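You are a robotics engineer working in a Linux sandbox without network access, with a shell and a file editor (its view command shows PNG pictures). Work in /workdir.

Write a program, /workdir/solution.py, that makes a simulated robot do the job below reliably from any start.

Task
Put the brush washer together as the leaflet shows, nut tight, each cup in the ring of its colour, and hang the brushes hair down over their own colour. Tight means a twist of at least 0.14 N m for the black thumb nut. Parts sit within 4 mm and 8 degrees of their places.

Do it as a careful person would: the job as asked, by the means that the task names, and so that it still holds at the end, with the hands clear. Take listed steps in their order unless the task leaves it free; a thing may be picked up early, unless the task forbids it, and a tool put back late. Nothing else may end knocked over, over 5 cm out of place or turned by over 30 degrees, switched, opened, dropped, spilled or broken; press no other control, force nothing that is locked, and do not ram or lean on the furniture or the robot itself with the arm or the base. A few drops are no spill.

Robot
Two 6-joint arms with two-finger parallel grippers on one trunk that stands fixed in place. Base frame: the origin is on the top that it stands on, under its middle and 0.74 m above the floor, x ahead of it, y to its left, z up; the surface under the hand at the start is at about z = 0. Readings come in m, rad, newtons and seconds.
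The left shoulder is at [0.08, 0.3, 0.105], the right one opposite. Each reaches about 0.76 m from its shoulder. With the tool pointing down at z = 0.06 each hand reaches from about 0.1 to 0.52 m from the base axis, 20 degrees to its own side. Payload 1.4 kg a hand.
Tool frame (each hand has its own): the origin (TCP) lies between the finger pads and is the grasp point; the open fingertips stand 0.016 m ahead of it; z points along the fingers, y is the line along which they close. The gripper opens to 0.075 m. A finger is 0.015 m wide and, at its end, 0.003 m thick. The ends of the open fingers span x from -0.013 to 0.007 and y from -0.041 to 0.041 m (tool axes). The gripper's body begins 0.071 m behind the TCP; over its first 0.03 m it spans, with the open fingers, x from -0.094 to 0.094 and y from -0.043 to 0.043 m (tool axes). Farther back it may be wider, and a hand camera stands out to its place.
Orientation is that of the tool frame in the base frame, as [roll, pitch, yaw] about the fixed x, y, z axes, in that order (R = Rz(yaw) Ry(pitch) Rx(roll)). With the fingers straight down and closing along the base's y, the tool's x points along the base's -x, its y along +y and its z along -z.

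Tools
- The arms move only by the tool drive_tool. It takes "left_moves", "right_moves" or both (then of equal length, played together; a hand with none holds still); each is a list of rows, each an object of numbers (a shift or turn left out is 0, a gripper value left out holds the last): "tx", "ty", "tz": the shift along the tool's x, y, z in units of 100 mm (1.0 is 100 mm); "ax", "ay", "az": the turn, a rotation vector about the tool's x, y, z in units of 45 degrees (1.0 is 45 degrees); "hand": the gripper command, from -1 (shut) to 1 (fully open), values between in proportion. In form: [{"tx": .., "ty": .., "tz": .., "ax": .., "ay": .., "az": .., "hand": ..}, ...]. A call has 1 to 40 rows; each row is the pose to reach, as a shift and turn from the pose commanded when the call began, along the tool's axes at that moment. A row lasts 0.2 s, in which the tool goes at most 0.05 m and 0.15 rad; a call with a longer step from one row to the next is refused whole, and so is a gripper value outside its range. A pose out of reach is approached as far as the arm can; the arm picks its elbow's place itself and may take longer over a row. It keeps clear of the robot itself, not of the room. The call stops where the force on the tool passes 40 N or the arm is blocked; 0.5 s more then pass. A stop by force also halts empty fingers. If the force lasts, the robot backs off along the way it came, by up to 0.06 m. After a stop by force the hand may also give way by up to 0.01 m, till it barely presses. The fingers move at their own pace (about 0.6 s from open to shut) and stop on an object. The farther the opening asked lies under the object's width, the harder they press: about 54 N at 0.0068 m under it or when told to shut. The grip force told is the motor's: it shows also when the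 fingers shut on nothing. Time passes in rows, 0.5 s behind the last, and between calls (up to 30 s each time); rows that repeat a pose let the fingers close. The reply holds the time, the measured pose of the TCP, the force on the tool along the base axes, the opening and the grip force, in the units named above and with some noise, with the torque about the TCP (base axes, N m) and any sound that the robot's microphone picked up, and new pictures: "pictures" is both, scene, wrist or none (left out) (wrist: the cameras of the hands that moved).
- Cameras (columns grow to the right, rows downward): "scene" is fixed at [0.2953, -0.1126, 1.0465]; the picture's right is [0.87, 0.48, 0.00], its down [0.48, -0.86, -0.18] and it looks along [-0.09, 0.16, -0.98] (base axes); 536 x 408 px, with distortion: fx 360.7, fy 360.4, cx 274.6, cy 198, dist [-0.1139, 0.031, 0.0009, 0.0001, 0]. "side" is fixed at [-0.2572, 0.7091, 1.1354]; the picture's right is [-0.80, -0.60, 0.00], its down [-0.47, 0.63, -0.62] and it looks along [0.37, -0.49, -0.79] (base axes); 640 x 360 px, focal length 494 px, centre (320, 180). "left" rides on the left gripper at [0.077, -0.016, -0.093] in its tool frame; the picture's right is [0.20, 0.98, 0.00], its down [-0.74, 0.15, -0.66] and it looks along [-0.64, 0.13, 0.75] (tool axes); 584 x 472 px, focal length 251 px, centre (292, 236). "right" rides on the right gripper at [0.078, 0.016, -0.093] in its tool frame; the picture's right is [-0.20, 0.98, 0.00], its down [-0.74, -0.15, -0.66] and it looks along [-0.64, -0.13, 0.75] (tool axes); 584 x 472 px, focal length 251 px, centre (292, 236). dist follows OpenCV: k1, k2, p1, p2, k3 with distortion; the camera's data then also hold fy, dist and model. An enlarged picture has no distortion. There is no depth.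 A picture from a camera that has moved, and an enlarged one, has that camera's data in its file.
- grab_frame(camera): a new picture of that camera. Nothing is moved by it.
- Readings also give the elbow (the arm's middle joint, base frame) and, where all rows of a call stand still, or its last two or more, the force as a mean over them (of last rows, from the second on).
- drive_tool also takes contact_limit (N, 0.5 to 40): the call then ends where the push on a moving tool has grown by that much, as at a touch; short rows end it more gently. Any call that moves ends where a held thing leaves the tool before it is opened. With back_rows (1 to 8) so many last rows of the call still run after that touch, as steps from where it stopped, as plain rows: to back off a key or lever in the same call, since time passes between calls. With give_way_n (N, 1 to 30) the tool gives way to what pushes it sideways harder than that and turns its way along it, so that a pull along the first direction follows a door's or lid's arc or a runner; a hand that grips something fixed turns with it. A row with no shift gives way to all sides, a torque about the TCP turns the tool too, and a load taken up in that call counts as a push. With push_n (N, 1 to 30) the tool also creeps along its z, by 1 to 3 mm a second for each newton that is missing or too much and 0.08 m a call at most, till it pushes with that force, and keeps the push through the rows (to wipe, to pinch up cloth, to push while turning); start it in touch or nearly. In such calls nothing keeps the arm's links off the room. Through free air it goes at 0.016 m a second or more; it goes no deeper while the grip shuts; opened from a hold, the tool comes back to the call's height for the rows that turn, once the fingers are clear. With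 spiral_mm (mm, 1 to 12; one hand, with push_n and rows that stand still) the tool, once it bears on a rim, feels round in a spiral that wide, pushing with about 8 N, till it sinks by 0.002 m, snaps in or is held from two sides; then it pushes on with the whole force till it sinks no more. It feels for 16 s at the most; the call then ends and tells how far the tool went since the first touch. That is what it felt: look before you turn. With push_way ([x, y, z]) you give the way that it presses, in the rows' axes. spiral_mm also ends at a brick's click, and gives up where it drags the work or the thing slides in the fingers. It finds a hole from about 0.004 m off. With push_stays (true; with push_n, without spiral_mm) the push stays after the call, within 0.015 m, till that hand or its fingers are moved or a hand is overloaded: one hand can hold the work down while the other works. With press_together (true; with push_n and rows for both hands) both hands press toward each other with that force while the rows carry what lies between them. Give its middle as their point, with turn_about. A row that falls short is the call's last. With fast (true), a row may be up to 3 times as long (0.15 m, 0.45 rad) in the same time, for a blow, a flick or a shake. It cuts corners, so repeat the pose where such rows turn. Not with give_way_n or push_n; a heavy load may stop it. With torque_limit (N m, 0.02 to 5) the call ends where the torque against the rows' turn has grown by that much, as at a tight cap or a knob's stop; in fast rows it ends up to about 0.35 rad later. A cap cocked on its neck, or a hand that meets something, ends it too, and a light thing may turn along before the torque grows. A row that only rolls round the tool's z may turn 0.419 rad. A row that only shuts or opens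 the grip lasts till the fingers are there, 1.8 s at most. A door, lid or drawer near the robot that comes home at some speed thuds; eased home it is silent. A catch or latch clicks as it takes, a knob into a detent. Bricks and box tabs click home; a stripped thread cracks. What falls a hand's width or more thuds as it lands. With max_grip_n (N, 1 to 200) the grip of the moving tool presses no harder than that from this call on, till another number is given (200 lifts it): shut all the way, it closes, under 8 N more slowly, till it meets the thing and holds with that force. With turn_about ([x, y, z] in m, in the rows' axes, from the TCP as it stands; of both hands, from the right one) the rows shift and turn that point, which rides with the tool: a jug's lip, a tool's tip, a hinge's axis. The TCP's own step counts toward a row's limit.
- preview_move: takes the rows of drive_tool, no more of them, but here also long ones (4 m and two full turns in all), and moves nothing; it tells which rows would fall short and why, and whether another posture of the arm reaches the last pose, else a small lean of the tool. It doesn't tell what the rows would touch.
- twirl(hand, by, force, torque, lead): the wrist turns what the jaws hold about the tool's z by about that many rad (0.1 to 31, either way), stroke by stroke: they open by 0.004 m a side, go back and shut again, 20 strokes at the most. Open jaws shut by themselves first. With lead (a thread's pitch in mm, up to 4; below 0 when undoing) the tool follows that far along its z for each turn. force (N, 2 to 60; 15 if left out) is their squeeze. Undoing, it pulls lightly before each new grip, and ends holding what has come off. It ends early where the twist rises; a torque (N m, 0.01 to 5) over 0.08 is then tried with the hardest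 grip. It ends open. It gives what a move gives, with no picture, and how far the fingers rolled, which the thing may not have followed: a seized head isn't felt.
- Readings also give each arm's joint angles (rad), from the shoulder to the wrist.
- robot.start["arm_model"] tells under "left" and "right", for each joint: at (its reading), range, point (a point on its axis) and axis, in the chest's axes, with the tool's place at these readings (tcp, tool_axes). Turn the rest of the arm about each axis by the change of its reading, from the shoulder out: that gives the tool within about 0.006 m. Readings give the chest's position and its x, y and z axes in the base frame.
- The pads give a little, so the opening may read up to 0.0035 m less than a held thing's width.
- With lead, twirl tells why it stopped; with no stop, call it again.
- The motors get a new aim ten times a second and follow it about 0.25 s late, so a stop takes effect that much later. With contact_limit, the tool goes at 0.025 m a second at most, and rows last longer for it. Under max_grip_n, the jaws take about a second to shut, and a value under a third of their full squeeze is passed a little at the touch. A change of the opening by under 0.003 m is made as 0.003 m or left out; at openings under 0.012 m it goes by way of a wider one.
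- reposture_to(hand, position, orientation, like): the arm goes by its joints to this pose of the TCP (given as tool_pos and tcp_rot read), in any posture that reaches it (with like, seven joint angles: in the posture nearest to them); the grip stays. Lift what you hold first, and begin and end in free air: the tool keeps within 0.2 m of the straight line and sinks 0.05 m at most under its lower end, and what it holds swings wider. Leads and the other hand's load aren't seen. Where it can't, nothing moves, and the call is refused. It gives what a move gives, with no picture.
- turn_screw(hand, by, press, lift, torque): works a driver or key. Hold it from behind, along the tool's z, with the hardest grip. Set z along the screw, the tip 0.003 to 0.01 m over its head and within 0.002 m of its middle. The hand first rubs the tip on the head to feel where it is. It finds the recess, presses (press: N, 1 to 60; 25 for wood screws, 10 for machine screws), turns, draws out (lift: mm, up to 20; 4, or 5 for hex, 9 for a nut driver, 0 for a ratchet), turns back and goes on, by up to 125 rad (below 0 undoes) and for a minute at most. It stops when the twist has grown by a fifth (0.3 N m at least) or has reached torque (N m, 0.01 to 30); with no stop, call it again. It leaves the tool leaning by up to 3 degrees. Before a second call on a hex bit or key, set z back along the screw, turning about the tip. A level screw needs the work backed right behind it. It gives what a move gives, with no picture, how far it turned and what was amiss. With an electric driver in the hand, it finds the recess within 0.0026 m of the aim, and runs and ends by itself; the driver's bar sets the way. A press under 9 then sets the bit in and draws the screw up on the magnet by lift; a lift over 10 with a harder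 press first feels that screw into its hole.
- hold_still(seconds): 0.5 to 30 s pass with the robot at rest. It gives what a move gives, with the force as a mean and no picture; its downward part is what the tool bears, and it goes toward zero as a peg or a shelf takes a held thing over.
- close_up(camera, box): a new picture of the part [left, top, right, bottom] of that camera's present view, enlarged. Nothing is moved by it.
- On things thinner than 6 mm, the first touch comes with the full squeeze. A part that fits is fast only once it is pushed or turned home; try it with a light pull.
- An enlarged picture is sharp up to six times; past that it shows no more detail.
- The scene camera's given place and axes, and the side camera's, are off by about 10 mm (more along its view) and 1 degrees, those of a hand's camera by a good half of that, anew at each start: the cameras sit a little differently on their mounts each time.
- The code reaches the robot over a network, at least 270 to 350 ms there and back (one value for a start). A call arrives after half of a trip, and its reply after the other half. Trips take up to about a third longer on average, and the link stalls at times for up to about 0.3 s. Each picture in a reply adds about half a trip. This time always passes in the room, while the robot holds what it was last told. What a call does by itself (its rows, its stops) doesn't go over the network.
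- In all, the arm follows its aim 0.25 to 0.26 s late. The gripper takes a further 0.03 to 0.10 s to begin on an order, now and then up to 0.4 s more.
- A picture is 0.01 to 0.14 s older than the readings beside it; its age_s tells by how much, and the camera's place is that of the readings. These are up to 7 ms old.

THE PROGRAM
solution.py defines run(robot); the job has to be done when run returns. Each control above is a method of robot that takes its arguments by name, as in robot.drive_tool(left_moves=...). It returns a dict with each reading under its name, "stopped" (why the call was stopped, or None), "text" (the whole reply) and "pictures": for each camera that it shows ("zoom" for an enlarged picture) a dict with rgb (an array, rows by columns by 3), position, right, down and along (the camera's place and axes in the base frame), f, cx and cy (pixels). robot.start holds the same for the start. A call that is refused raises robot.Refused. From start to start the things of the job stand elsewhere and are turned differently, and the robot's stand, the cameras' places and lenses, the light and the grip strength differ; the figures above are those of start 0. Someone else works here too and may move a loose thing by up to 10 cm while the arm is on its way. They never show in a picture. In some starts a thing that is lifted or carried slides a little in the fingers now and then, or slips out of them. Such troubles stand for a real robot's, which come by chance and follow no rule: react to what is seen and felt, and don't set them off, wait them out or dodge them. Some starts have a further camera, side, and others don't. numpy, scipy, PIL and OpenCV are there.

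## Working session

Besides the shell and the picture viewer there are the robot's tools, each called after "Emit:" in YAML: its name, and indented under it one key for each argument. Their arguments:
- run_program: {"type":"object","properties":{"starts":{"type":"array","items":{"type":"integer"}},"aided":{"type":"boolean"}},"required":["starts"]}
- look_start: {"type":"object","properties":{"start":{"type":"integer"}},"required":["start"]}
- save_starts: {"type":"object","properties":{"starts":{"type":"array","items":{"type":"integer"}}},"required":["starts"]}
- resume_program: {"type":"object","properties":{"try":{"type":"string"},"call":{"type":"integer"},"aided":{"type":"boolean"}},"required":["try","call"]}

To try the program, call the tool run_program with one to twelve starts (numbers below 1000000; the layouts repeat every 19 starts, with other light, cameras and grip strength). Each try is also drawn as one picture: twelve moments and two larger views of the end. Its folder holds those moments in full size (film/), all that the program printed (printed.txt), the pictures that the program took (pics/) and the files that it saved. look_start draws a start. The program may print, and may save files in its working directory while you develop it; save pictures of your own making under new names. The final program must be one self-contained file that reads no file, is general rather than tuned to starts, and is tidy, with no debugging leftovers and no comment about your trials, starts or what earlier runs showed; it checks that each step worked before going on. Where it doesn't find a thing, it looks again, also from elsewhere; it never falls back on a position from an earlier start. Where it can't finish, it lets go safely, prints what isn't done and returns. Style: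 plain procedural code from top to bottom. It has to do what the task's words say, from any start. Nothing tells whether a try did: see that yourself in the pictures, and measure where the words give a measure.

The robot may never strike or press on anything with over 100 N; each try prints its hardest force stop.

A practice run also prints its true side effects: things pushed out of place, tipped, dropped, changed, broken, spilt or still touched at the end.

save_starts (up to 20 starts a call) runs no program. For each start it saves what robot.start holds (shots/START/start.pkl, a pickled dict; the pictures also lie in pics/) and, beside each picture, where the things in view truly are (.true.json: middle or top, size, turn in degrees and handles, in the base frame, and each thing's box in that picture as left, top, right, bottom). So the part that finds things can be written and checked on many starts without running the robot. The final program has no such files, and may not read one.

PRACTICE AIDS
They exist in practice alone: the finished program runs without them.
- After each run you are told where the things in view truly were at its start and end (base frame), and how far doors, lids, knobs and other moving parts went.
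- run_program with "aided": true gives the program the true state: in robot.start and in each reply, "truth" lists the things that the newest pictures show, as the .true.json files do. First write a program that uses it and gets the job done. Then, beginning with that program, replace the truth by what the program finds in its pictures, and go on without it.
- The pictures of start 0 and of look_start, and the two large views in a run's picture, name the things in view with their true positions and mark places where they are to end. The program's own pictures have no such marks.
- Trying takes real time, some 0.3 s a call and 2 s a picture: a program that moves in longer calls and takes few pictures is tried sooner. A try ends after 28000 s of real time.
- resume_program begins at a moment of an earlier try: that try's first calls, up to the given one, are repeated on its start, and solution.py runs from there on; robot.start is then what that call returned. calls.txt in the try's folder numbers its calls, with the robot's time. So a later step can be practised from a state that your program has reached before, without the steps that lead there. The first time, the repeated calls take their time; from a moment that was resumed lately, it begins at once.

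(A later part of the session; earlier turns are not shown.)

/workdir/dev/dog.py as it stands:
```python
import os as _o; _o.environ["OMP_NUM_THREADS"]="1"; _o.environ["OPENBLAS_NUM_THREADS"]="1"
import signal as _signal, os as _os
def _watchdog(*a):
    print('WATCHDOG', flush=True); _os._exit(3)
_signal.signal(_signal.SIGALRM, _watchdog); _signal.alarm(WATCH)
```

```bash
cd /workdir; ls runs | tail -12; wc -l src/*.py; cat dev/mk.sh; cat dev/harness.py
```

```text
023_start0
023_start3
024_start0
025_start0
026_start1
026_start10
026_start11
026_start2
026_start4
026_start5
026_start6
026_start7
  101 src/1_head.py
  169 src/2_arm.py
  242 src/3_room.py
  234 src/4a_outline.py
  194 src/4b_sight.py
  267 src/4c_find.py
  171 src/5_plan.py
   94 src/5b_calib.py
  542 src/6_job.py
   56 src/7_run.py
 2070 total
#!/bin/bash
# mk.sh WATCH [STOP [RESUME [extra files...]]]
w=$1; stop=$2; res=$3; shift; shift; shift
(echo "WATCH=$w; STOP='$stop'; RESUME='$res'; MAXTROUBLE=${MAXTROUBLE:-8}"; cat /workdir/dev/dog.py; echo; cat /workdir/src/*.py /workdir/dev/harness.py "$@") > /workdir/solution.py
python3 -m py_compile /workdir/solution.py


# ================================================================ dev harness
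import pickle, time, json, os, traceback
np.set_printoptions(precision=1, suppress=True, linewidth=220)
DEV = dict(n=0, truth=[], clock=0, pics=0)
_log = open('log.txt', 'a', buffering=1)
def log(*a): print(f"[{DEV['n']} {DEV['clock']:.0f}s cpu{time.process_time():.0f}]", *[f'{x:.2f}' if isinstance(x, (float, np.floating)) else x for x in a], file=_log)
class Proxy:
    def __init__(s, r): s.r = r; s.start = r.start; s.Refused = r.Refused
    def __getattr__(s, k):
        def f(**kw):
            try: r = getattr(s.r, k)(**kw)
            except s.Refused as e:
                DEV['n'] += 1; log('REFUSED', k, e); raise
            DEV['n'] += 1; DEV['clock'] = r.get('clock', DEV['clock']); DEV['reply'] = r
            assert DEV['n'] < 4000
            if r.get('truth'): DEV['truth'] = r['truth']; print(json.dumps([DEV['n'], r['truth']]), file=open('truth.txt', 'a'))
            print(DEV['n'], k, {a: (len(b) if a.endswith('moves') else b) for a, b in kw.items()}, '\n', r.get('text'), file=open('replies.txt', 'a'))
            return r
        return f
def dev_true(name, pose, raw=0):
    th = THINGS[name]; mid = dict(base=18, cup=22.5, grid=27, post=63, hanger=10, nut=8, brush=85)[th['kind']]
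    c = carry(pose, mid * MM * UP); key = th['kind']
    T = [t for t in DEV['truth'] if key in t['name'].split()[-1] and (not th['colour'] or th['colour'] in t['name'])]
    if not T: return ''
    if key == 'hanger': c = carry(pose, 14 * MM * UP); P = [np.array(t['handles'][0]) for t in T]
    else: P = [np.array(t['centre']) for t in T]
    k = np.argmin([length(p - c) for p in P]); return (c - P[k], T[k]['tilt']) if raw else f"err{(c - P[k]) / MM} tilt{T[k]['tilt']}"
def dev_draw(view, items, tag):
    im = view['image'].clip(0, 255).astype(np.uint8)[:, :, ::-1].copy()
    for thing, pose in items:
        P = outline(view, thing, pose); u, n, off, st = nearest_edges(view, P, 2.5); hid = hidden(P[:, :3], view['pose'][:3, 3], [], view['balls'])
        for p, o, s, h in zip(u, off, st, hid):
            if np.abs(p).max() < 5000: cv2.circle(im, tuple(np.round((p - .5) * 8).astype(int).tolist()), 8, (255, 0, 255) if h else (0, 255, 0) if s > .035 and abs(o) < 1.3 else (0, 0, 255), -1, cv2.LINE_AA, 3)
    cv2.putText(im, f"{DEV['n']} {tag}", (4, 16), 0, .55, (0, 255, 255), 1)
    cv2.imwrite(f"v{DEV['n']:04d}_{tag.replace(' ', '_')}.jpg", im)
def dev_keep(view, tag, **more):
    pickle.dump(dict(view=dict(view, image=view['image'].round().clip(0, 255).astype(np.uint8), slopes={}), ARMS=ARMS, THINGS=THINGS, rack=CELL['rack'], **more), open(f"s{DEV['n']:04d}_{tag.replace(' ', '_')}.pkl", 'wb'))
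def dev_reply(hand, reply):
    if reply['stopped'] or np.abs(ARMS[hand]['aim'] - ARMS[hand]['q']).max() > 0.06 or 'sound' in reply['text'] or 'out of reach' in reply['text']:
        log('  stop', hand, reply['stopped'], 'F', np.array(reply[hand + '_ft_force']), 'lag', (ARMS[hand]['aim'] - ARMS[hand]['q']) * 1e3, [l for l in reply['text'].split('\n') if 'sound' in l or 'out of reach' in l])
def dev_candidate(view, name, pose, share):
    DEV['view'] = view; print(DEV['n'], name, round(share, 2), pose[:3, 3] / MM, file=open('cands.txt', 'a'))
    if DEV.get('best', (0, 0, 0))[:2] != (DEV['n'], name) or share > DEV['best'][2]: DEV['best'] = (DEV['n'], name, share)
def dev_note(*a, **k):
    log(*a)
    if a[0] == 'fingers': dev_draw(k['views'][0][0], [(k['views'][0][1], k['pose'])], 'fingers')
    if a[0] == 'solve': dev_draw(DEV['view'], [], 'solve')
def dev_survey(view):
    dev_draw(view, [(t, t['pose']) for t in THINGS.values() if t['pose'] is not None], 'survey'); dev_keep(view, 'survey')
    log('survey missing', [n for n, t in THINGS.items() if t['pose'] is None])
def dev_seen(name, before, pose):
    log('seen', name, DEV['best'][2], 'moved', (pose - before)[:3, 3] / MM, gap(before, pose)[3:] / DEG, dev_true(name, pose))
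    dev_draw(DEV['view'], [(THINGS[name], pose)], 'seen ' + name); dev_keep(DEV['view'], 'seen', name=name, before=before, pose=pose, truth=DEV['truth'])
def dev_rel(name, pose):
    a, b = dev_true(name, pose, 1), dev_true('base', THINGS['base']['pose'], 1)
    return '' if a == '' or b == '' else f'rel{(a[0] - b[0]) / MM} tilt{a[1]}'
def dev_held(hand, views, pose, share, g):
    name = ARMS[hand]['holds']
    log('held', name, len(views), share, g / ([MM] * 3 + [DEG] * 3), dev_rel(name, pose), 'mytilt', np.arccos(min(1, pose[2, 2])) / DEG)
    b = THINGS['base']
    for k, view in enumerate(views): dev_draw(view, [(THINGS[name], pose)] + [(b, b['pose'])] * (len(views) > 1), f'held{k} ' + name); dev_keep(view, f'held{k}', name=name, hand=hand, pose=pose, truth=DEV['truth'])
def dev_checked(views, name, pose, share, off):
    log('checked', name, len(views), share, off / ([MM] * 3 + [DEG]), dev_rel(name, pose))
    for k, view in enumerate(views): dev_draw(view, [(THINGS[name], pose)], f'check{k} ' + name); dev_keep(view, f'check{k}', name=name, pose=pose, truth=DEV['truth'])
def dev_trouble(name, trouble):
    name = str(name)
    log('TROUBLE', name, trouble)
    if 'view' in DEV: dev_draw(DEV['view'], [(t, t['pose']) for t in THINGS.values() if t['pose'] is not None and t['kind'] != 'leaflet'], 'trouble'); dev_keep(DEV['view'], 'trouble', name=name)
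    DEV['troubles'] = DEV.get('troubles', 0) + 1
    if DEV['troubles'] > MAXTROUBLE: raise SystemError('too many troubles')
def dev_mark(tag):
    log('MARK', tag)
    pickle.dump((DEV['n'], ARMS, THINGS, {k: v for k, v in CELL.items() if k != 'robot'}), open(f"ck{DEV['n']:04d}.pkl", 'wb'))
    if STOP and STOP in tag: raise SystemError('stop at ' + tag)
def dev_post(*a): print("   post colour", np.round(a, 2).tolist(), file=open("cands.txt", "a"))
def dev_nut(hand):
    dev_mark('nut over stud'); raise SystemError('nut')
_run = run
def run(robot):
    robot = Proxy(robot)
    try:
        if not RESUME: return _run(robot)
        import glob
        here = np.r_[[angles(frame(Rotation.from_euler('xyz', robot.start[h + '_tcp_rot']).as_matrix(), robot.start[h + '_tool_pos'] - SHOULDERS[h])) for h in HANDS]]
        def far(f):
            a = pickle.load(open(f, 'rb'))[1]; return np.abs(here - [a[h]['q'] for h in HANDS]).sum()
        f = min(sorted(glob.glob('/workdir/runs/' + RESUME + '/ck*.pkl'))[::-1], key=far); log('resume', f, far(f) * 1e3)
        DEV['n'], a, t, c = pickle.load(open(f, 'rb')); robot.start.setdefault('pictures', {}); robot.start['pictures'].setdefault('scene', dict(rgb=np.zeros((2, 2, 3)), f=1, cx=1, cy=1, right=[1, 0, 0], down=[0, 1, 0], along=[0, 0, 1], position=[0, 0, 0])); start_up(robot); fresh = {n: dict(host=x['host'], seat=x['seat']) for n, x in THINGS.items()}; [t[n].update(x) for n, x in fresh.items()]; [a[h].setdefault(k, v) for h in HANDS for k, v in ARMS[h].items()]; [t[n].setdefault(k, v) for n in t for k, v in THINGS[n].items()]; ARMS.update(a); THINGS.update(t); CELL.update(c, robot=robot); cv2.setNumThreads(1)
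        if 'resumed' in globals(): return resumed(robot)
        assemble(); print('left', [s[0] for s in steps_left()])
        clear_hands()
    except SystemError as e: print('END', e); log('END', e)
    except Exception: log(traceback.format_exc()); print(traceback.format_exc()[-600:])
    finally: log('finished')
```

```bash
cd /workdir; cat src/6_job.py
```

```text
# ---------------------------------------------------------------- looking round

def rest(hand):
    """Take the arm out of the way; the other goes first if it bars the way."""
    if np.abs(ARMS[hand]["q"] - RESTS[hand]).max() > 0.1:
        other = other_hand(hand)
        way = rough_balls(hand, np.linspace(ARMS[hand]["q"], RESTS[hand], 30))
        if ARMS[hand]["watches"] and room_between(way, rough_balls(other, ARMS[other]["q"])).min() < 0:
            ARMS[hand]["watches"] = False
            rest(other)
        travel(hand, RESTS[hand])


def work_with(hand):
    """Make room for this hand."""
    rest(other_hand(hand))


def survey():
    """Find all things with the scene camera, whose height is taken from the size of the base."""
    for hand in HANDS:
        rest(hand)
    view = scene_view()
    base = search_table(view, "base", unknown_height=True)
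    if base is not None:
        view["pose"] = CELL["scene"] = along_sight(view, view["pose"], base[:3, 3], 0.0)
    THINGS["leaflet"]["pose"] = find_leaflet(view)
    for kind in ("base", "cup", "grid", "hanger", "brush", "post", "nut"):
        for name, thing in THINGS.items():
            if thing["kind"] == kind:
                thing["pose"] = search_table(view, name)
        if kind == "brush":
            note_rack()
    note_area()
    dev_survey(view)  #DEV


def tie_frames(hand):
    """Make the scene camera agree with the left arm on where the base is, and the right arm with both."""
    rest(hand)
    base = THINGS["base"]["pose"]
    seen = search_table(scene_view(base[:3, 3]), "base")
    if seen is None or length((base - seen)[:2, 3]) > 0.05 or abs(gap(seen, base)[5]) > 8 * DEG:
        return
    dev_note("align", gap(seen, base) / ([MM] * 3 + [DEG] * 3))  #DEV
    if hand == "left":
        change = level(base) @ np.linalg.inv(level(seen))
        CELL["scene"] = change @ CELL["scene"]
        CELL["rack"] = [(change @ at, *shape) for at, *shape in CELL["rack"]]
        for name, thing in THINGS.items():
            if name != "base" and thing["pose"] is not None:
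                thing["pose"] = change @ thing["pose"]
    else:
        arm, change = ARMS[hand], level(seen) @ np.linalg.inv(level(base))
        arm["origin"] = carry(change, arm["origin"])
        arm["offsets"][0] += heading(change[:3, 0])
        note_pose("base", change @ base)


def looks_round(near):
    """Pictures of the free hands' cameras, of one part of the table after another."""
    spots = grid_of([0.17, 0.32, 0.47], [-0.25, -0.05, 0.15, 0.33, 0.5], [0.0])
    for spot in [near * [1, 1, 0], *spots[length(spots - near).argsort()]]:
        for hand in sorted(HANDS, key=lambda hand: length(spot - SHOULDERS[hand])):
            postures = [] if ARMS[hand]["holds"] else viewpoints(hand, spot, 1, (0.22, 0.35))
            if postures:
                work_with(hand)
                travel(hand, postures[0], WIDEST)
                yield hand_view(hand)
                break


def looks_from_above(near):
    """Pictures of the scene camera with the arms out of the way: of the part round a point, then of all."""
    for hand in HANDS:
        rest(hand)
    yield scene_view(near)
    yield scene_view()


def find(name):
    """Look for a thing that is not where it was; from close by first, if the view from above has misled."""
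    thing = THINGS[name]
    last = thing["pose"] if thing["pose"] is not None else thing["last"]
    near = np.array([0.3, 0.2, 0.0]) if last is None else last[:3, 3] * [1, 1, 0]
    for looks in (looks_from_above, looks_round)[::-1 if len(thing["failed"]) % 3 == 2 else 1]:
        for view in looks(near):
            pose = search_table(view, name)
            if pose is not None:
                note_pose(name, pose)
                thing["lost"] = False
                dev_seen(name, pose, pose)  #DEV
                return
            thing["fell"] = name != "base" and last is not None
    raise Trouble(f"the {name} is nowhere to be seen")


def look_at(hand, name, view=None):
    """Take the thing's pose from the hand's camera. Returns how far it is from where it was thought to be."""
    thing = THINGS[name]
    before = thing["pose"]
    margin = grid_of([-0.02, 0.02], [-0.02, 0.02], [0.0])[:, None]
    pose = search_near(view or framed_view(hand, np.vstack(body_of(thing["kind"], before) + margin), 2), name)
    if pose is None:
        thing["lost"] = True
        raise Trouble(f"the {name} is not where it was")
    note_pose(name, pose)
    dev_seen(name, before, pose)  #DEV
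    return length(gap(before, pose) * [1, 1, 1, 0, 0, 0]) + 0.06 * length(gap(before, pose)[3:])


def grip_pivot(hand):
    """Frame at the grip, in the tool's: z along the held thing, y across the fingers."""
    arm = ARMS[hand]
    axis, origin = arm["grip"][:3, 2], arm["grip"][:3, 3]
    across = np.cross([0, 1, 0], axis) / length(np.cross([0, 1, 0], axis))
    pads = np.array([0, 0, 0.008])
    return frame(np.array([across, np.cross(axis, across), axis]).T, origin + axis * (axis @ (pads - origin)))


def look_in_hand(hand, views, spread):
    """Take from the pictures how the held thing sits in the fingers.

    spread: by how many mm it may be off at the grip: along the fingers, across them and along its axis.
    """
    arm, tool = ARMS[hand], tool_pose(hand)
    thing = THINGS[arm["holds"]]
    sights, solids = [(view, thing) for view in views], known_solids([arm["holds"]])
    if thing["kind"] == "post" and arm["width"] < 0.016:  # it has rolled onto two flats
        arm["grip"] = arm["grip"] @ frame(spin(2, (heading(arm["grip"][1, :3]) % (60 * DEG)) - 30 * DEG))
    pivot, held = tool @ grip_pivot(hand), tool @ arm["grip"]
    steps, across = np.arange(-0.012, 0.0121, 0.0015), np.arange(-4, 5) * 0.0015 if spread[1] > 2 else [0.0]
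    spread = [*spread, 0.7 * spread[1] ** 0.5, 3, GRIPS[thing["kind"]]["twist"]]
    pose, share = fit(sights, held, spread, pivot, solids, reach=4)
    if share < 0.75:
        turns = [spin(1, turn * DEG) for turn in range(-24, 25, 3)]
        turns += [spin(2, turn * DEG) for turn in range(-56, 57, 4) if thing["kind"] == "hanger"]
        shifts = grid_of(steps, across, steps) @ pivot[:3, :3].T
        trials = [(pivot @ frame(turn) @ np.linalg.inv(pivot) @ held, shifts) for turn in turns]
        for start in [start for view in views for start in scan(view, thing, trials, 0.0015, keep=2)]:
            other = fit(sights, start, spread, pivot, solids)
            if other[1] > share + 0.1:
                pose, share = other
    dev_held(hand, views, pose, share, gap(pivot, pose @ np.linalg.inv(held) @ pivot))  #DEV
    if share > 0.4:
        arm["grip"] = np.linalg.inv(tool) @ pose


# ---------------------------------------------------------------- taking and setting down

def check_hold(hand):
    """Raise if the thing has left the fingers."""
    arm = ARMS[hand]
    name = arm["holds"]
    if name and arm["squeeze"] < 3:
        take_readings(CELL["robot"].hold_still(seconds=1.0))
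    if name and arm["width"] < 0.55 * GRIPS[THINGS[name]["kind"]]["width"] * MM:
        THINGS[name].update(last=tool_pose(hand) @ arm["grip"], lost=True, fell=True)
        arm["holds"] = None
        dev_note("SLIP", name, THINGS[name]["last"][:3, 3] / MM)  #DEV
        raise Trouble(f"the {name} has slipped out of the fingers")


def pick(hand, name, grip):
    arm, thing = ARMS[hand], THINGS[name]
    sizes = GRIPS[thing["kind"]]
    work_with(hand)
    tool = thing["pose"] @ np.linalg.inv(grip)
    thing["failed"].append((hand, tool))
    travel(hand, joints_for(hand, raised(tool, HOVER)), sizes["open"] * MM)
    if look_at(hand, name) > 0.02:
        thing["failed"].pop()
        raise Trouble(f"the {name} has been moved")
    tool = thing["pose"] @ np.linalg.inv(grip)
    slide(hand, raised(tool, 0.7 * HOVER))
    settle(hand, tool, (2, 2, 2.5))
    if tool_pose(hand)[2, 3] > tool[2, 3] + 0.005:
        slide(hand, raised(tool, HOVER))
        raise Trouble(f"the fingers met something on their way down to the {name}")
    width = set_fingers(hand, 0, sizes["force"])
    dev_note("gripped", name, hand, width / MM, gap(tool, tool_pose(hand)) / ([MM] * 3 + [DEG] * 3), "tilt/lean", np.arcsin(tool[2, :2]) / DEG)  #DEV
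    if not -4.5 < width / MM - sizes["width"] < 2:
        set_fingers(hand, sizes["open"] * MM)
        slide(hand, raised(tool, HOVER))
        raise Trouble(f"the fingers have not got the {name}")
    arm.update(holds=name, grip=np.linalg.inv(tool_pose(hand)) @ thing["pose"])
    arm["grip"] = shifted(arm["grip"], [0, -grip_pivot(hand)[1, 3], 0])
    thing.update(pose=None, fell=False, seated=False, failed=[], jams=0)
    free = shifted(tool, 0.012 * UP)
    follow(hand, [*straight_line(hand, tool_pose(hand), free), *straight_line(hand, free, raised(tool, HOVER), 0.012)])
    check_hold(hand)
    look_in_hand(hand, [framed_view(hand, body_of(thing["kind"], tool_pose(hand) @ arm["grip"]))], (2, 0.4, 2))


def let_go(hand):
    """Open the fingers a little and draw them clear of the thing."""
    arm, tool = ARMS[hand], tool_pose(hand)
    name = arm["holds"]
    thing = THINGS[name]
    thing["pose"], arm["holds"] = tool @ arm["grip"], None
    set_fingers(hand, min(WIDEST, (GRIPS[thing["kind"]]["width"] + 11) * MM))
    standing_rod = thing["kind"] in ("post", "brush") and not is_lying(thing["pose"])
    ways = [-0.04 * tool[:3, 2], -0.03 * tool[:3, 2] + 0.02 * UP] if standing_rod else \
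        [HOVER * UP, 0.045 * UP, 0.03 * UP, 0.015 * UP]
    rooms = [joint_room(joints_for(hand, shifted(tool, way))) for way in ways]
    slide(hand, shifted(tool, ways[np.argmax(np.minimum(rooms, 0))]), 0.01)


def lay_down(hand, name):
    """Set the held thing on the table, to take it anew."""
    work_with(hand)
    tool, pose = relay_spot(hand, name, seat_of(name))
    travel(hand, joints_for(hand, shifted(tool, HOVER * UP)))
    slide(hand, shifted(tool, 0.012 * UP))
    stays_over = lower_to(hand, shifted(tool, -0.002 * UP))
    dev_note("laid", name, gap(tool, tool_pose(hand)) / ([MM] * 3 + [DEG] * 3))  #DEV
    if stays_over > 0.012:
        slide(hand, shifted(tool, HOVER * UP))
        CELL["rack"].append(tube(0, 30, 0, 30, frame(p=pose[:3, 3] * [1, 1, 0])))
        raise Trouble("something lies on the spot")
    let_go(hand)
    THINGS[name].update(pose=pose, fell=True)
    look_at(hand, name)


def seat_of(name):
    thing = THINGS[name]
    return THINGS[thing["host"]]["pose"] @ thing["seat"]


def place_watcher(hand, name, home, views):
    """Bring the other hand's camera to where it sees the held thing and its seat, from a side that the views lack."""
    arm, watcher, kind = ARMS[hand], other_hand(hand), THINGS[name]["kind"]
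    entry, base = carry(seat_of(name), GRIPS[kind]["depth"] * MM * UP), THINGS["base"]["pose"]
    spots = np.vstack([carry(tool_pose(hand) @ arm["grip"], np.array(BULK[kind])[:12, :3] * MM), [entry] * 4])
    edge = carry(base, circle(85, 12, "any", 12)[:, :3] * MM)
    balls = robot_balls(hand, arm["q"], hand_balls(hand, arm["width"]))
    solids = known_solids([name, THINGS[name]["host"]])
    postures = view_postures(watcher, (entry + base[:3, 3]) / 2, (0.26, 0.5), (0, 70))
    postures = postures[room_between(rough_balls(watcher, postures), rough_balls(hand, joints_for(hand, home))) > 0.05]
    scores, ways = np.zeros(len(postures)), np.zeros((len(postures), 3))
    for k, q in enumerate(postures):
        tool = tool_pose(watcher, q)
        lens = dict(CELL["lenses"][watcher], pose=tool @ ARMS[watcher]["mount"])
        eye, fingers = lens["pose"][:3, 3], placed_balls(tool, hand_balls(watcher, WIDEST - 0.01, camera=False))
        seen = [in_picture(lens, project(lens, points)) & ~hidden(points, eye, in_the_way, np.r_[balls, fingers])
                for points, in_the_way in ((spots, solids), (edge, []))]
        ways[k] = unit(eye - entry)
        scores[k] = (seen[0].mean() * seen[1].mean() * np.clip(0.4 + 1.5 * ways[k, 2], 0, 1)
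                     * (1 - 0.08 * length(q - ARMS[watcher]["q"])))
    if views:
        scores *= np.abs(np.sin(heading(ways) - heading(views[-1]["pose"][:3, 3] - entry)))
    else:
        scores *= (scores * np.abs(np.sin(heading(ways)[:, None] - heading(ways)))).max(1, initial=0) ** 0.5
    dev_note("watcher", len(postures), scores.max(initial=0))  #DEV
    if scores.max(initial=0) > 0.1:
        travel(watcher, postures[scores.argmax()], WIDEST)
        ARMS[watcher]["watches"] = True


def watcher_view(hand, points):
    """A picture of the watching hand's camera, whose place is taken from the washer in it; None if that fails."""
    watcher, base = other_hand(hand), THINGS["base"]
    if not ARMS[watcher]["watches"]:
        return None
    view = framed_view(watcher, np.vstack([points, carry(base["pose"], circle(80, 12, "any", 8)[:, :3] * MM)]))
    seen = search_near(view, "base", loose=True)
    if seen is None:
        return None
    dev_note("watched", DEV["best"][2], gap(base["pose"], seen) / ([MM] * 3 + [DEG] * 3))  #DEV
    return dict(view, pose=base["pose"] @ np.linalg.inv(seen) @ view["pose"])


def own_view(hand, point):
    """A picture of the working hand's camera, from which the washer's pose is taken; None if it is not in it."""
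    view = hand_view(hand, point, 1.15)
    seen = search_near(view, "base")
    if seen is None or length(gap(THINGS["base"]["pose"], seen)[3:]) > 5 * DEG:
        return None
    dev_seen("base", THINGS["base"]["pose"], seen)  #DEV
    note_pose("base", seen)
    return view


def sight_seat(hand, name, home):
    """Look at the washer and the held thing together, from two sides if possible."""
    arm, thing, tool = ARMS[hand], THINGS[name], tool_pose(hand)
    thing["pose"] = tool @ arm["grip"]
    try:
        middle = (seat_of(name)[:3, 3] + THINGS["base"]["pose"][:3, 3] + 2 * tool[:3, 3]) / 4
        own = None if thing["kind"] == "brush" else own_view(hand, middle)  # over a brush the fingers hide the washer
        views = [own] if own else []
        for count in range(3):
            if len(views) < 2 and (count or not ARMS[other_hand(hand)]["watches"]):
                place_watcher(hand, name, home, views)
            if len(views) < 2:
                views += filter(None, [watcher_view(hand, body_of(thing["kind"], thing["pose"]))])
        if not views:
            THINGS["base"]["lost"] = True
            raise Trouble("the washer is not where it was")
        grip_point = (tool @ grip_pivot(hand))[:3, 3]
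        look_in_hand(hand, views, (2, 1, 2) if own else (5, 5, 4))
        thing["pose"] = tool @ arm["grip"]
        if thing["host"] != "base":
            refit_part(thing["host"], views)
        if not own:  # what seems a shift in the fingers is one between arm and washer
            shift = (grip_point - (tool @ grip_pivot(hand))[:3, 3]) * [1, 1, 0]
            arm["grip"] = np.linalg.inv(tool) @ shifted(thing["pose"], shift)
            note_pose("base", shifted(THINGS["base"]["pose"], shift))
    finally:
        thing["pose"] = None


def refit_part(name, views):
    """Take from the views how a seated part stands within its play."""
    part = THINGS[name]
    fits = [fit([(view, part) for view in views], part["pose"] @ frame(spin(2, turn * DEG)),
                [1.5, 1.5, 1, 0.5, 0.5, 3], solids=known_solids([name]), reach=4)
            for turn in ((0, -5, 5, -10) if part["kind"] == "hanger" else [0])]
    pose, share = max(fits, key=lambda item: item[1])
    dev_checked(views, name, pose, share, np.r_[(pose - part["pose"])[:3, 3], gap(part["pose"], pose)[5]])  #DEV
    if share > 0.5:
        part["pose"] = pose


def bring_over_seat(hand, name):
    """Hold the thing just over its seat. Returns the tool's pose with the thing home."""
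    arm, depth = ARMS[hand], GRIPS[THINGS[name]["kind"]]["depth"] * MM
    tool = best_seat_pose(hand, name, seat_of(name), arm["grip"])[1]
    turn = np.linalg.inv(seat_of(name)) @ tool @ arm["grip"]
    work_with(hand)
    travel(hand, joints_for(hand, within_reach(hand, shifted(tool, (depth + 0.02) * UP))))
    for allowed in (1, 1, 1.4, 2, 3):
        sight_seat(hand, name, tool)
        check_hold(hand)
        tool = level(seat_of(name), seat_of(name)[2, 3]) @ turn @ np.linalg.inv(arm["grip"])
        above = shifted(tool, (depth + 0.005) * UP)
        off = gap(tool_pose(hand) @ arm["grip"], above @ arm["grip"])
        dev_note("over", name, off / ([MM] * 3 + [DEG] * 3))  #DEV
        if length(off[:2]) > 0.02 or length(off[3:]) > 12 * DEG:
            raise Trouble(f"the {name} is far from its seat")
        if length(off[:2]) < 0.002 * allowed and abs(off[2]) < 0.005 * allowed and length(off[3:]) < 2.5 * DEG * allowed:
            return tool
        settle(hand, within_reach(hand, above), (1.2, 1.2, 2.5))
    raise Trouble(f"the {name} does not come to rest over its seat")


def insert(hand, name):
    """Lower the held thing into its seat, trying round about where it does not go in, and let go of it."""
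    kind = THINGS[name]["kind"]
    depth = GRIPS[kind]["depth"] * MM
    aim = tool = bring_over_seat(hand, name)
    seat = (tool @ ARMS[hand]["grip"])[:3, 3]
    tries = [(spin(2, 2.4 * k)[:, 0] * 0.7 * (k + 1.5) ** 0.5 * MM, (k % 3 - 1) * 2.5 * DEG * (GRIPS[kind]["turns"] < 10))
             for k in range(14)]
    for stage, height in enumerate((*np.arange(depth - 0.008, 0.004, -0.016), -0.003)):
        while lower_to(hand, shifted(aim, height * UP)) > 0.0058:
            lifted = (tool_pose(hand)[2, 3] - tool[2, 3] + 0.004) * UP
            dev_note("blocked", name, height / MM, (tool_pose(hand) - tool)[:3, 3] / MM, np.array(DEV["reply"][hand + "_ft_force"]))  #DEV
            if not tries:
                slide(hand, within_reach(hand, shifted(tool, (depth + 0.015) * UP)))
                raise Trouble(f"the {name} does not go into its seat")
            above, (aside, turn) = shifted(aim, lifted), tries.pop(0)
            aim = shifted(turned_about(tool, seat, turn), aside)
            follow(hand, [*straight_line(hand, tool_pose(hand), above, 0.003), joints_for(hand, shifted(aim, lifted))])
        if kind == "brush" and stage == 1:
            aside = true_hanger(name)
            aim, tool = shifted(aim, aside), shifted(tool, aside)
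            slide(hand, shifted(aim, height * UP), 0.003)
    dev_note("lowered", name, (tool_pose(hand) - tool)[:3, 3] / MM, np.array(DEV["reply"][hand + "_ft_force"]))  #DEV
    let_go(hand)
    check_seated(hand, name)


def true_hanger(brush):
    """The hanger has play on its post. Returns the shift of a brush in its hole that turns it square over the cups."""
    hanger, before = THINGS["hanger"], seat_of(brush)
    twist = gap(hanger["pose"], THINGS["base"]["pose"])[5]
    dev_note("twist", twist / DEG)  #DEV
    hanger["pose"] = hanger["pose"] @ frame(spin(2, twist))
    return (seat_of(brush) - before)[:3, 3] * [1, 1, 0]


def lower_to(hand, goal):
    """Go down to the goal. Returns by how much the tool stays over it."""
    slide(hand, goal, 0.004)
    check_hold(hand)
    return tool_pose(hand)[2, 3] - goal[2, 3]


def is_seated(name, views):
    """Whether the views show the thing in its seat."""
    thing, seat = THINGS[name], seat_of(name)
    pose, share = fit([(view, thing) for view in views], seat, [2, 2, 2, 2, 2, 3 * (GRIPS[thing["kind"]]["turns"] < 10)],
                      solids=known_solids([name]), reach=4)
    off = np.r_[pose[:3, 3] - seat[:3, 3], np.arccos(min(1, pose[2, 2]))]
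    dev_checked(views, name, pose, share, off)  #DEV
    return share > 0.45 and length(off[:3]) < 0.004 and off[3] < 7 * DEG


def check_seated(hand, name):
    """See that the thing is in its seat: from where the hands are, and if in doubt from other sides too."""
    thing = THINGS[name]
    thing.update(pose=seat_of(name), seated=False)
    middle = core_of(thing["kind"], thing["pose"])
    views = [own_view(hand, middle), watcher_view(hand, body_of(thing["kind"], thing["pose"]))]
    seated = is_seated(name, [view for view in views if view])
    if not seated:
        work_with(hand)
        for q in viewpoints(hand, middle / [1, 1, 2], 3, (0.22, 0.32)):
            if not seated:
                travel(hand, q, WIDEST)
                thing["pose"] = seat_of(name)
                seated = is_seated(name, [view for view in [own_view(hand, middle)] if view])
    thing.update(pose=seat_of(name), seated=seated, lost=not seated, fell=not seated)
    if not seated:
        raise Trouble(f"the {name} is not in its seat")


def fit_in(name):
    """Take a thing to its seat, or to a spot from which it can be taken there."""
    thing, hand = THINGS[name], holder_of(name)
    if name == "nut":
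        thing["seat"] = NUT_SET
    if hand is None:
        if thing["lost"] or thing["pose"] is None:
            find(name)
        _, hand, grip = best_grasp(name, thing["pose"], seat_of(name))
        if hand is None:
            _, hand, grip = best_grasp(name, thing["pose"], None)
        if hand is None:
            thing["lost"] = True
            raise Trouble(f"no hand can take the {name}")
        pick(hand, name, grip)
    dev_mark("holding " + name)  #DEV
    if thing["jams"] < 3 and best_seat_pose(hand, name, seat_of(name), ARMS[hand]["grip"])[0] > 0:
        thing["jams"] += 1
        insert(hand, name)
    else:
        lay_down(hand, name)


def holder_of(name):
    return next((hand for hand in HANDS if ARMS[hand]["holds"] == name), None)


def turn_nut(hand, stroke):
    """Grip the nut, turn it through the stroke and go back. Returns the turn, and whether the twist ended it."""
    arm, sizes = ARMS[hand], GRIPS["nut"]
    path = joints_for(hand, stroke)
    gripped = abs(set_fingers(hand, 0, sizes["force"]) / MM - sizes["width"]) < 4
    stop = gripped and follow(hand, path[1:], torque_limit=NUT_TWIST)
    reached = length(path - arm["q"]).argmin()
    dev_note("stroke", reached, len(path), stop, np.array(DEV["reply"][hand + "_moment"]) * 10, np.array(DEV["reply"][hand + "_ft_force"]), (tool_pose(hand) - stroke[reached])[:3, 3] / MM)  #DEV
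    set_fingers(hand, sizes["open"] * MM)
    if not gripped:
        slide(hand, within_reach(hand, shifted(stroke[0], 0.04 * UP)))
        check_seated(hand, "nut")
        raise Trouble("the fingers have not got the nut")
    if stop:
        renew_aim(hand)
    follow(hand, [*path[reached:0:-2], path[0]], fast=True)
    return abs(gap(stroke[0], stroke[reached])[5]), bool(stop) and "torque" in stop


def tighten(name):
    """Run the nut down its thread until it twice resists the full twist from the start of a stroke."""
    nut = THINGS[name]
    hand, stroke = best_stroke(THINGS["hanger"]["pose"] @ NUT_HOME)
    work_with(hand)
    planned = seat_of(name)
    ARMS[hand]["grip"] = np.linalg.inv(stroke[0]) @ planned
    travel(hand, joints_for(hand, within_reach(hand, shifted(stroke[0], 0.04 * UP))), GRIPS["nut"]["open"] * MM)
    if look_at(hand, "base") > 0.02:
        raise Trouble("the washer has been moved")
    stroke = shifted(stroke, (seat_of(name) - planned)[:3, 3])
    settle(hand, stroke[0], (1.5, 1.5, 2.5))
    firm = turned = 0
    while firm < 2 and turned < 60:
        turn, twisted = turn_nut(hand, stroke)
        firm, turned = (firm + 1) * (twisted and turn < 0.4), turned + max(turn, 0.5)
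        nut["seat"] = frame(p=np.maximum(nut["seat"][:3, 3] - NUT_PITCH * turn / (2 * np.pi) * UP, NUT_HOME[:3, 3]))
    dev_note("turned", turned)  #DEV
    slide(hand, within_reach(hand, shifted(stroke[0], 0.04 * UP)))
    if firm < 2:
        raise Trouble("the nut does not get tight")
    nut["seat"] = NUT_HOME
    check_seated(hand, name)
    CELL["tight"] = True


# ---------------------------------------------------------------- the job

def start_up(robot):
    cv2.setNumThreads(1)
    pictures = robot.start["pictures"]
    CELL.update(robot=robot, rng=np.random.default_rng(0), rack=[], area=np.zeros((1, 3)), tight=False,
                scene=camera_pose(pictures["scene"]),
                lenses={camera: lens_of(picture) for camera, picture in pictures.items()})
    for hand in HANDS:
        ARMS[hand] = dict(offsets=np.zeros(6), origin=SHOULDERS[hand], mount=MOUNTS[hand], holds=None, grip=None,
                          watches=False)
    take_readings(robot.start)
    for hand in HANDS:
        forget_aim(hand)

    def add(name, kind, colour=None, host=None, seat=None):
        THINGS[name] = dict(kind=kind, colour=colour, host=host, seat=seat, pose=None, last=None,
                            lost=False, fell=False, seated=False, failed=[], jams=0)

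    add("leaflet", "leaflet")
    add("base", "base")
    for k, colour in enumerate(COLOURS):
        add(f"{colour} cup", "cup", colour, "base", around(k, 52) @ frame(p=[0, 0, 0.012]))
    for k, colour in enumerate(COLOURS):
        add(f"grid for the {colour} cup", "grid", None, "base", around(k, 52) @ frame(p=[0, 0, 0.016]))
    add("post", "post", None, "base", frame(p=[0, 0, 0.012]))
    add("hanger", "hanger", None, "post", frame(p=[0, 0, 0.094]))
    add("nut", "nut", None, "hanger", NUT_SET)
    for k, colour in enumerate(COLOURS):
        for which, side in zip(("first", "second"), (-1, 1) if k < 2 else (1, -1)):
            add(f"{which} {colour} brush", "brush", colour, "hanger", around(k, 52) @ frame(p=[0, side * 0.015, -0.0615]))


def calibrate(hand):
    work_with(hand)
    if THINGS["base"]["pose"] is None or THINGS["base"]["lost"]:
        find("base")
    THINGS["base"]["lost"] = True
    calibrate_camera(hand)
    calibrate_arm(hand)
    THINGS["base"]["lost"] = False


def prepare():
    survey()
    for hand in HANDS:
        if not any(attempt(f"calibrate the {hand} arm", calibrate, hand) for _ in range(4)):
            raise Trouble(f"the {hand} arm is not calibrated")
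        tie_frames(hand)
```

```bash
cd /workdir; cat src/7_run.py; cat src/5_plan.py
```

```text
def steps_left():
    """What is still to do, in the leaflet's order: (what in words, function, thing)."""
    steps = []
    for name, thing in THINGS.items():
        if thing["host"] and not thing["seated"]:
            steps.append((f"fit in the {name}", fit_in, name))
        if name == "nut" and not CELL["tight"]:
            steps.append(("tighten the nut", tighten, name))
    return steps


def attempt(words, step, *arguments):
    """Do a step, and say so if it does not work. Returns whether it did."""
    try:
        step(*arguments)
        return True
    except Trouble as trouble:
        print(f"Trying to {words}: {trouble}.")
        dev_trouble(arguments[-1] if arguments else "", trouble)  #DEV
        return False


def take_step(step, name):
    for hand in HANDS:
        if ARMS[hand]["watches"]:
            rest(hand)
    if THINGS["base"]["lost"]:
        find("base")
    step(name)


def assemble():
    """Work at the first step that is left until none is, or until one has been tried too often."""
    tried = []
    while steps_left() and tried.count(steps_left()[0]) < 12:
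        words, step, name = steps_left()[0]
        tried.append((words, step, name))
        dev_mark(words)  #DEV
        attempt(words, take_step, step, name)


def clear_hands():
    """Put down what is still held, and take the arms out of the way."""
    for hand in HANDS * 3:
        if ARMS[hand]["holds"]:
            attempt("put down what is held", lay_down, hand, ARMS[hand]["holds"])
    for hand in HANDS * 2:
        attempt(f"rest the {hand} arm", rest, hand)


def run(robot):
    start_up(robot)
    if any(attempt("get to know the table", prepare) for _ in range(3)):
        assemble()
    clear_hands()
    print("Not done: " + ", ".join(words for words, *_ in steps_left()) if steps_left() else "All done.")
# ---------------------------------------------------------------- grasps

# at: place of the grip on the thing's axis; below: how far the fingertips reach under it;
# width and open: finger opening on the thing and on the way to it; force: squeeze in N;
# depth: how far the thing goes into its seat; turns: its equal turns about its axis;
# twist: how many degrees it may turn about that axis as the fingers close;
# slack: how many degrees short of a stance it may be let go, to tip into it by itself.
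GRIPS = {
    "cup": dict(at=[35], below=11, width=54, open=75, force=14, depth=7, turns=24, twist=0, slack=18),
    "grid": dict(at=[47], below=8, width=12, open=30, force=20, depth=41, turns=24, twist=0, slack=35),
    "post": dict(at=[80, 68], below=6, width=18.4, open=38, force=45, depth=24, turns=6, twist=8, slack=0),
    "hanger": dict(at=[16.5], below=5, width=31.5, open=50, force=35, depth=32, turns=3, twist=3, slack=0),
    "nut": dict(at=[11], below=5.5, width=28, open=46, force=25, depth=6, turns=24, twist=0, slack=18),
    "brush": dict(at=[94, 132], below=7, width=10.5, open=24, force=30, depth=71.5, turns=36, twist=0, slack=0),
}
HOVER = 0.065
NUT_SET = frame(p=[0, 0, 0.026])  # the nut over the hanger: set on its stud, and tight
NUT_HOME = frame(p=[0, 0, 0.020])
NUT_PITCH = 0.001
NUT_TWIST = 0.22  # N m


def holding_poses(kind, pose, yaw, tilt, at):
    """Tool poses with these headings and tilts that hold the thing at these places on its axis."""
    R = pointing_down(yaw, tilt)
    points = pose[:3, 3] + at[:, None] * pose[:3, 2]
    below = np.minimum(GRIPS[kind]["below"] * MM, points[:, 2] - 0.002)
    bite = 0.016 - (below - 0.0062 * np.abs(np.sin(tilt))) / np.cos(tilt)
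    return frame(R, points - bite[:, None] * R[:, :, 2])


def grasp_poses(kind, pose):
    """Tool poses that hold the thing where it stands or lies, and how plain each is, from 0 to 1."""
    usual = stance_of(kind, pose) == LOOKS[kind]["stances"][0]
    yaws = heading(pose[:3, 2]) + np.array([0, np.pi]) if is_lying(pose) else np.arange(24) * 15 * DEG
    if kind == "hanger":  # its hub has six flats
        yaws = heading(pose[:3, 0]) + np.arange(6) * 60 * DEG
    tilts = np.arange(-45, 56, 5) if is_lying(pose) or not usual else np.array([0, 8, 16, 24, 32, 40, -12])
    places = GRIPS[kind]["at"] + [12] * (kind == "cup" and not usual)
    leans = np.arange(-36, 37, 12) if kind == "brush" and is_lying(pose) else [0]
    yaw, tilt, at, lean = grid_of(yaws, tilts * DEG, np.multiply(places, MM), np.multiply(leans, DEG)).T
    poses = pose @ frame(spin(2, lean)) @ np.linalg.inv(pose) @ holding_poses(kind, pose, yaw, tilt, at)
    balls = placed_balls(poses, hand_balls("left", GRIPS[kind]["open"] * MM, camera=False))
    free = np.min([distance_to(solid, balls[..., :3].reshape(-1, 3)) for solid in solids_of(kind, pose)], 0)
    fits = (free.reshape(len(poses), -1) - balls[..., 3]).min(1) > -0.001
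    return poses[fits], (1 - 0.6 * np.abs(lean) - 0.3 * np.abs(tilt) * (not is_lying(pose)))[fits]


def rating(hand, poses, rises, opening, without, margin=0.02):
    """How well the hand can work at each pose and at these heights over it; under 0 it cannot."""
    q = np.stack([joints_for(hand, raised(poses, rise)) for rise in rises])
    bent = np.nan_to_num(q[..., 2]).min(0) - STRETCHED
    score = np.minimum((joint_room(q).min(0) - margin) / 0.2, bent / 0.7).clip(max=1)
    for row in q:
        able = np.flatnonzero(score > 0)
        if len(able):
            free = clearance(hand, row[able], opening, without=without, alone=True)
            score[able] = np.minimum(score[able], 0.1 + free / 0.01)
    return score


def best_seat_pose(hand, name, seat, grip):
    """Best of the thing's equal turns in which to set it into its seat: (rating, tool pose)."""
    kind = THINGS[name]["kind"]
    sizes = GRIPS[kind]
    poses = seat @ frame(spin(2, np.arange(sizes["turns"]) * 2 * np.pi / sizes["turns"])) @ np.linalg.inv(grip)
    top = sizes["depth"] * MM + 0.008
    score = rating(hand, poses, (0, top / 2, top), (sizes["width"] + 11) * MM, [name])
    to_middle = THINGS["base"]["pose"][:2, 3] - seat[:2, 3]
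    score = np.where(score > 0, score + 0.02 * (1 - poses[:, :2, 0] @ to_middle / 0.3), score)
    return score.max() * (kind in ("post", "brush") or grip[2, 2] < -0.73), poses[score.argmax()]


def setting_down(kind, grip, stance, yaws):
    """For each heading of the tool: its pose to let the held thing go over the origin, and the thing's pose at rest."""
    held = np.arctan2(-grip[0, 2], -grip[2, 2])
    tilt = held - np.copysign(stance * DEG, held)
    slack = GRIPS[kind]["slack"] * DEG
    short = tilt - np.clip(tilt - np.clip(tilt, -20 * DEG, 30 * DEG), -slack, slack)
    tools, rests = (frame(pointing_down(yaws, angle)) for angle in (short, tilt))
    return shifted(tools, onto_table(kind, tools @ grip)), shifted(rests @ grip, onto_table(kind, rests @ grip))


def ways_down(hand, kind, grip):
    """The stances in which the thing, held like this, can be set on the table, each with a rating."""
    ways = []
    for rank, stance in enumerate(LOOKS[kind]["stances"]):
        tool = setting_down(kind, grip, stance, 0.0)[0]
        balls = placed_balls(tool, hand_balls(hand, GRIPS[kind]["width"] * MM))
        if (balls[:, 2] - balls[:, 3]).min() > 0 and tool[2, 2] < -0.55 and stance != 43:
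            ways.append((0.3 ** rank * tool[2, 2] ** 2, stance))
    return sorted(ways)[::-1]


def within_reach(hand, tool):
    """The pose, or one with the held thing in the same place and the tool tilted until the arm can reach it."""
    grip = ARMS[hand]["grip"]
    point = (tool @ grip)[:3, 3]
    sideways = np.cross(point - SHOULDERS[hand], UP) / length((point - SHOULDERS[hand])[:2])
    for tilt in np.arange(0, 26) * DEG:
        pose = frame(p=point) @ nudge(np.r_[0, 0, 0, tilt * sideways]) @ frame(p=-point) @ tool
        if joint_room(joints_for(hand, pose)) > 0.005:
            return pose
    raise Trouble("the pose is out of reach")


def best_grasp(name, pose, seat):
    """Best way to take a thing from its pose to a seat, or else to the table: (rating, hand, pose in the tool)."""
    kind = THINGS[name]["kind"]
    poses, plain = grasp_poses(kind, pose)
    grips = np.linalg.inv(poses) @ pose
    best = (0, None, None)
    for hand in HANDS:
        score = plain * rating(hand, poses, (0, 0.025, HOVER), GRIPS[kind]["open"] * MM, [name])
        for failed_hand, tool in THINGS[name]["failed"]:
            score[(length(gap(tool, poses) * [8, 8, 8, 1, 1, 1]) < 0.5) & (failed_hand == hand)] *= 0.3
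        tried = set()
        for k in np.argsort(-score):
            if score[k] <= best[0]:
                break
            axis = tuple(grips[k, :3, 2:].round(3).ravel())
            if axis in tried and GRIPS[kind]["turns"] > 6:
                continue
            tried.add(axis)
            if seat is None:
                onward = max([worth for worth, _ in ways_down(hand, kind, grips[k])], default=0)
            else:
                onward = min(1, best_seat_pose(hand, name, seat, grips[k])[0])
            best = max(best, (score[k] * onward, hand, grips[k]), key=lambda item: item[0])
    return best


def best_stroke(pose):
    """The hand and the tool poses for a long clockwise turn round the nut, with little tilt."""
    best = (0, None, None)
    for hand in HANDS:
        for tilt in np.array([0, 5, 10, 16, 24, -8, -16]) * DEG:
            poses = holding_poses("nut", pose, *grid_of(-np.arange(80) * 0.12, tilt, GRIPS["nut"]["at"][0] * MM).T)
            able = rating(hand, poses, [0.0], GRIPS["nut"]["open"] * MM, ["nut"], margin=0.04) > 0
            for run in np.split(np.arange(len(poses)), np.flatnonzero(np.diff(able)) + 1):
                run = run[max(0, len(run) // 2 - 13):][:26]
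                best = max(best, (able[run].sum() * (1 - abs(tilt)), hand, poses[run]), key=lambda item: item[0])
    if best[0] < 4:
        raise Trouble("no hand can turn the nut")
    return best[1:]


def relay_spot(hand, name, seat):
    """Where to set the held thing down so that it can be taken further: (tool pose, the thing's pose at rest)."""
    kind, grip = THINGS[name]["kind"], ARMS[hand]["grip"]
    places = grid_of(np.arange(0.14, 0.5, 0.02), np.arange(-0.15, 0.46, 0.02), [0.0])[:, None]
    best = (0, None, None)
    for worth, stance in ways_down(hand, kind, grip):
        tools, rests = (shifted(poses, places).reshape(-1, 4, 4)
                        for poses in setting_down(kind, grip, stance, np.arange(24) * 15 * DEG))
        able = np.flatnonzero((joint_room(joints_for(hand, tools)) > 0.1) & (beyond_area(core_of(kind, rests)) < -0.03))
        able = CELL["rng"].permutation(able)[:1500]
        able = able[room_of(name, rests[able]) > 0.022][:200] if len(able) else able
        scores = rating(hand, tools[able], (0, 0.03, HOVER), (GRIPS[kind]["width"] + 11) * MM, [name])
        for score, k in sorted(zip(scores[scores > 0].round(1), able[scores > 0]), key=lambda item: -item[0])[:40]:
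            if worth * score > best[0]:
                onward = best_grasp(name, rests[k], seat)[0] or 0.03 * best_grasp(name, rests[k], None)[0]
                best = max(best, (worth * score * onward, tools[k], rests[k]), key=lambda item: item[0])
            if best[0] > 0.6 * worth * score:
                break
    if best[1] is None:
        raise Trouble(f"there is no place to lay the {name} down")
    dev_note("relay", name, best[0], best[2][:3, 3] / MM, best[2][:3, 2])  #DEV
    return best[1:]
```

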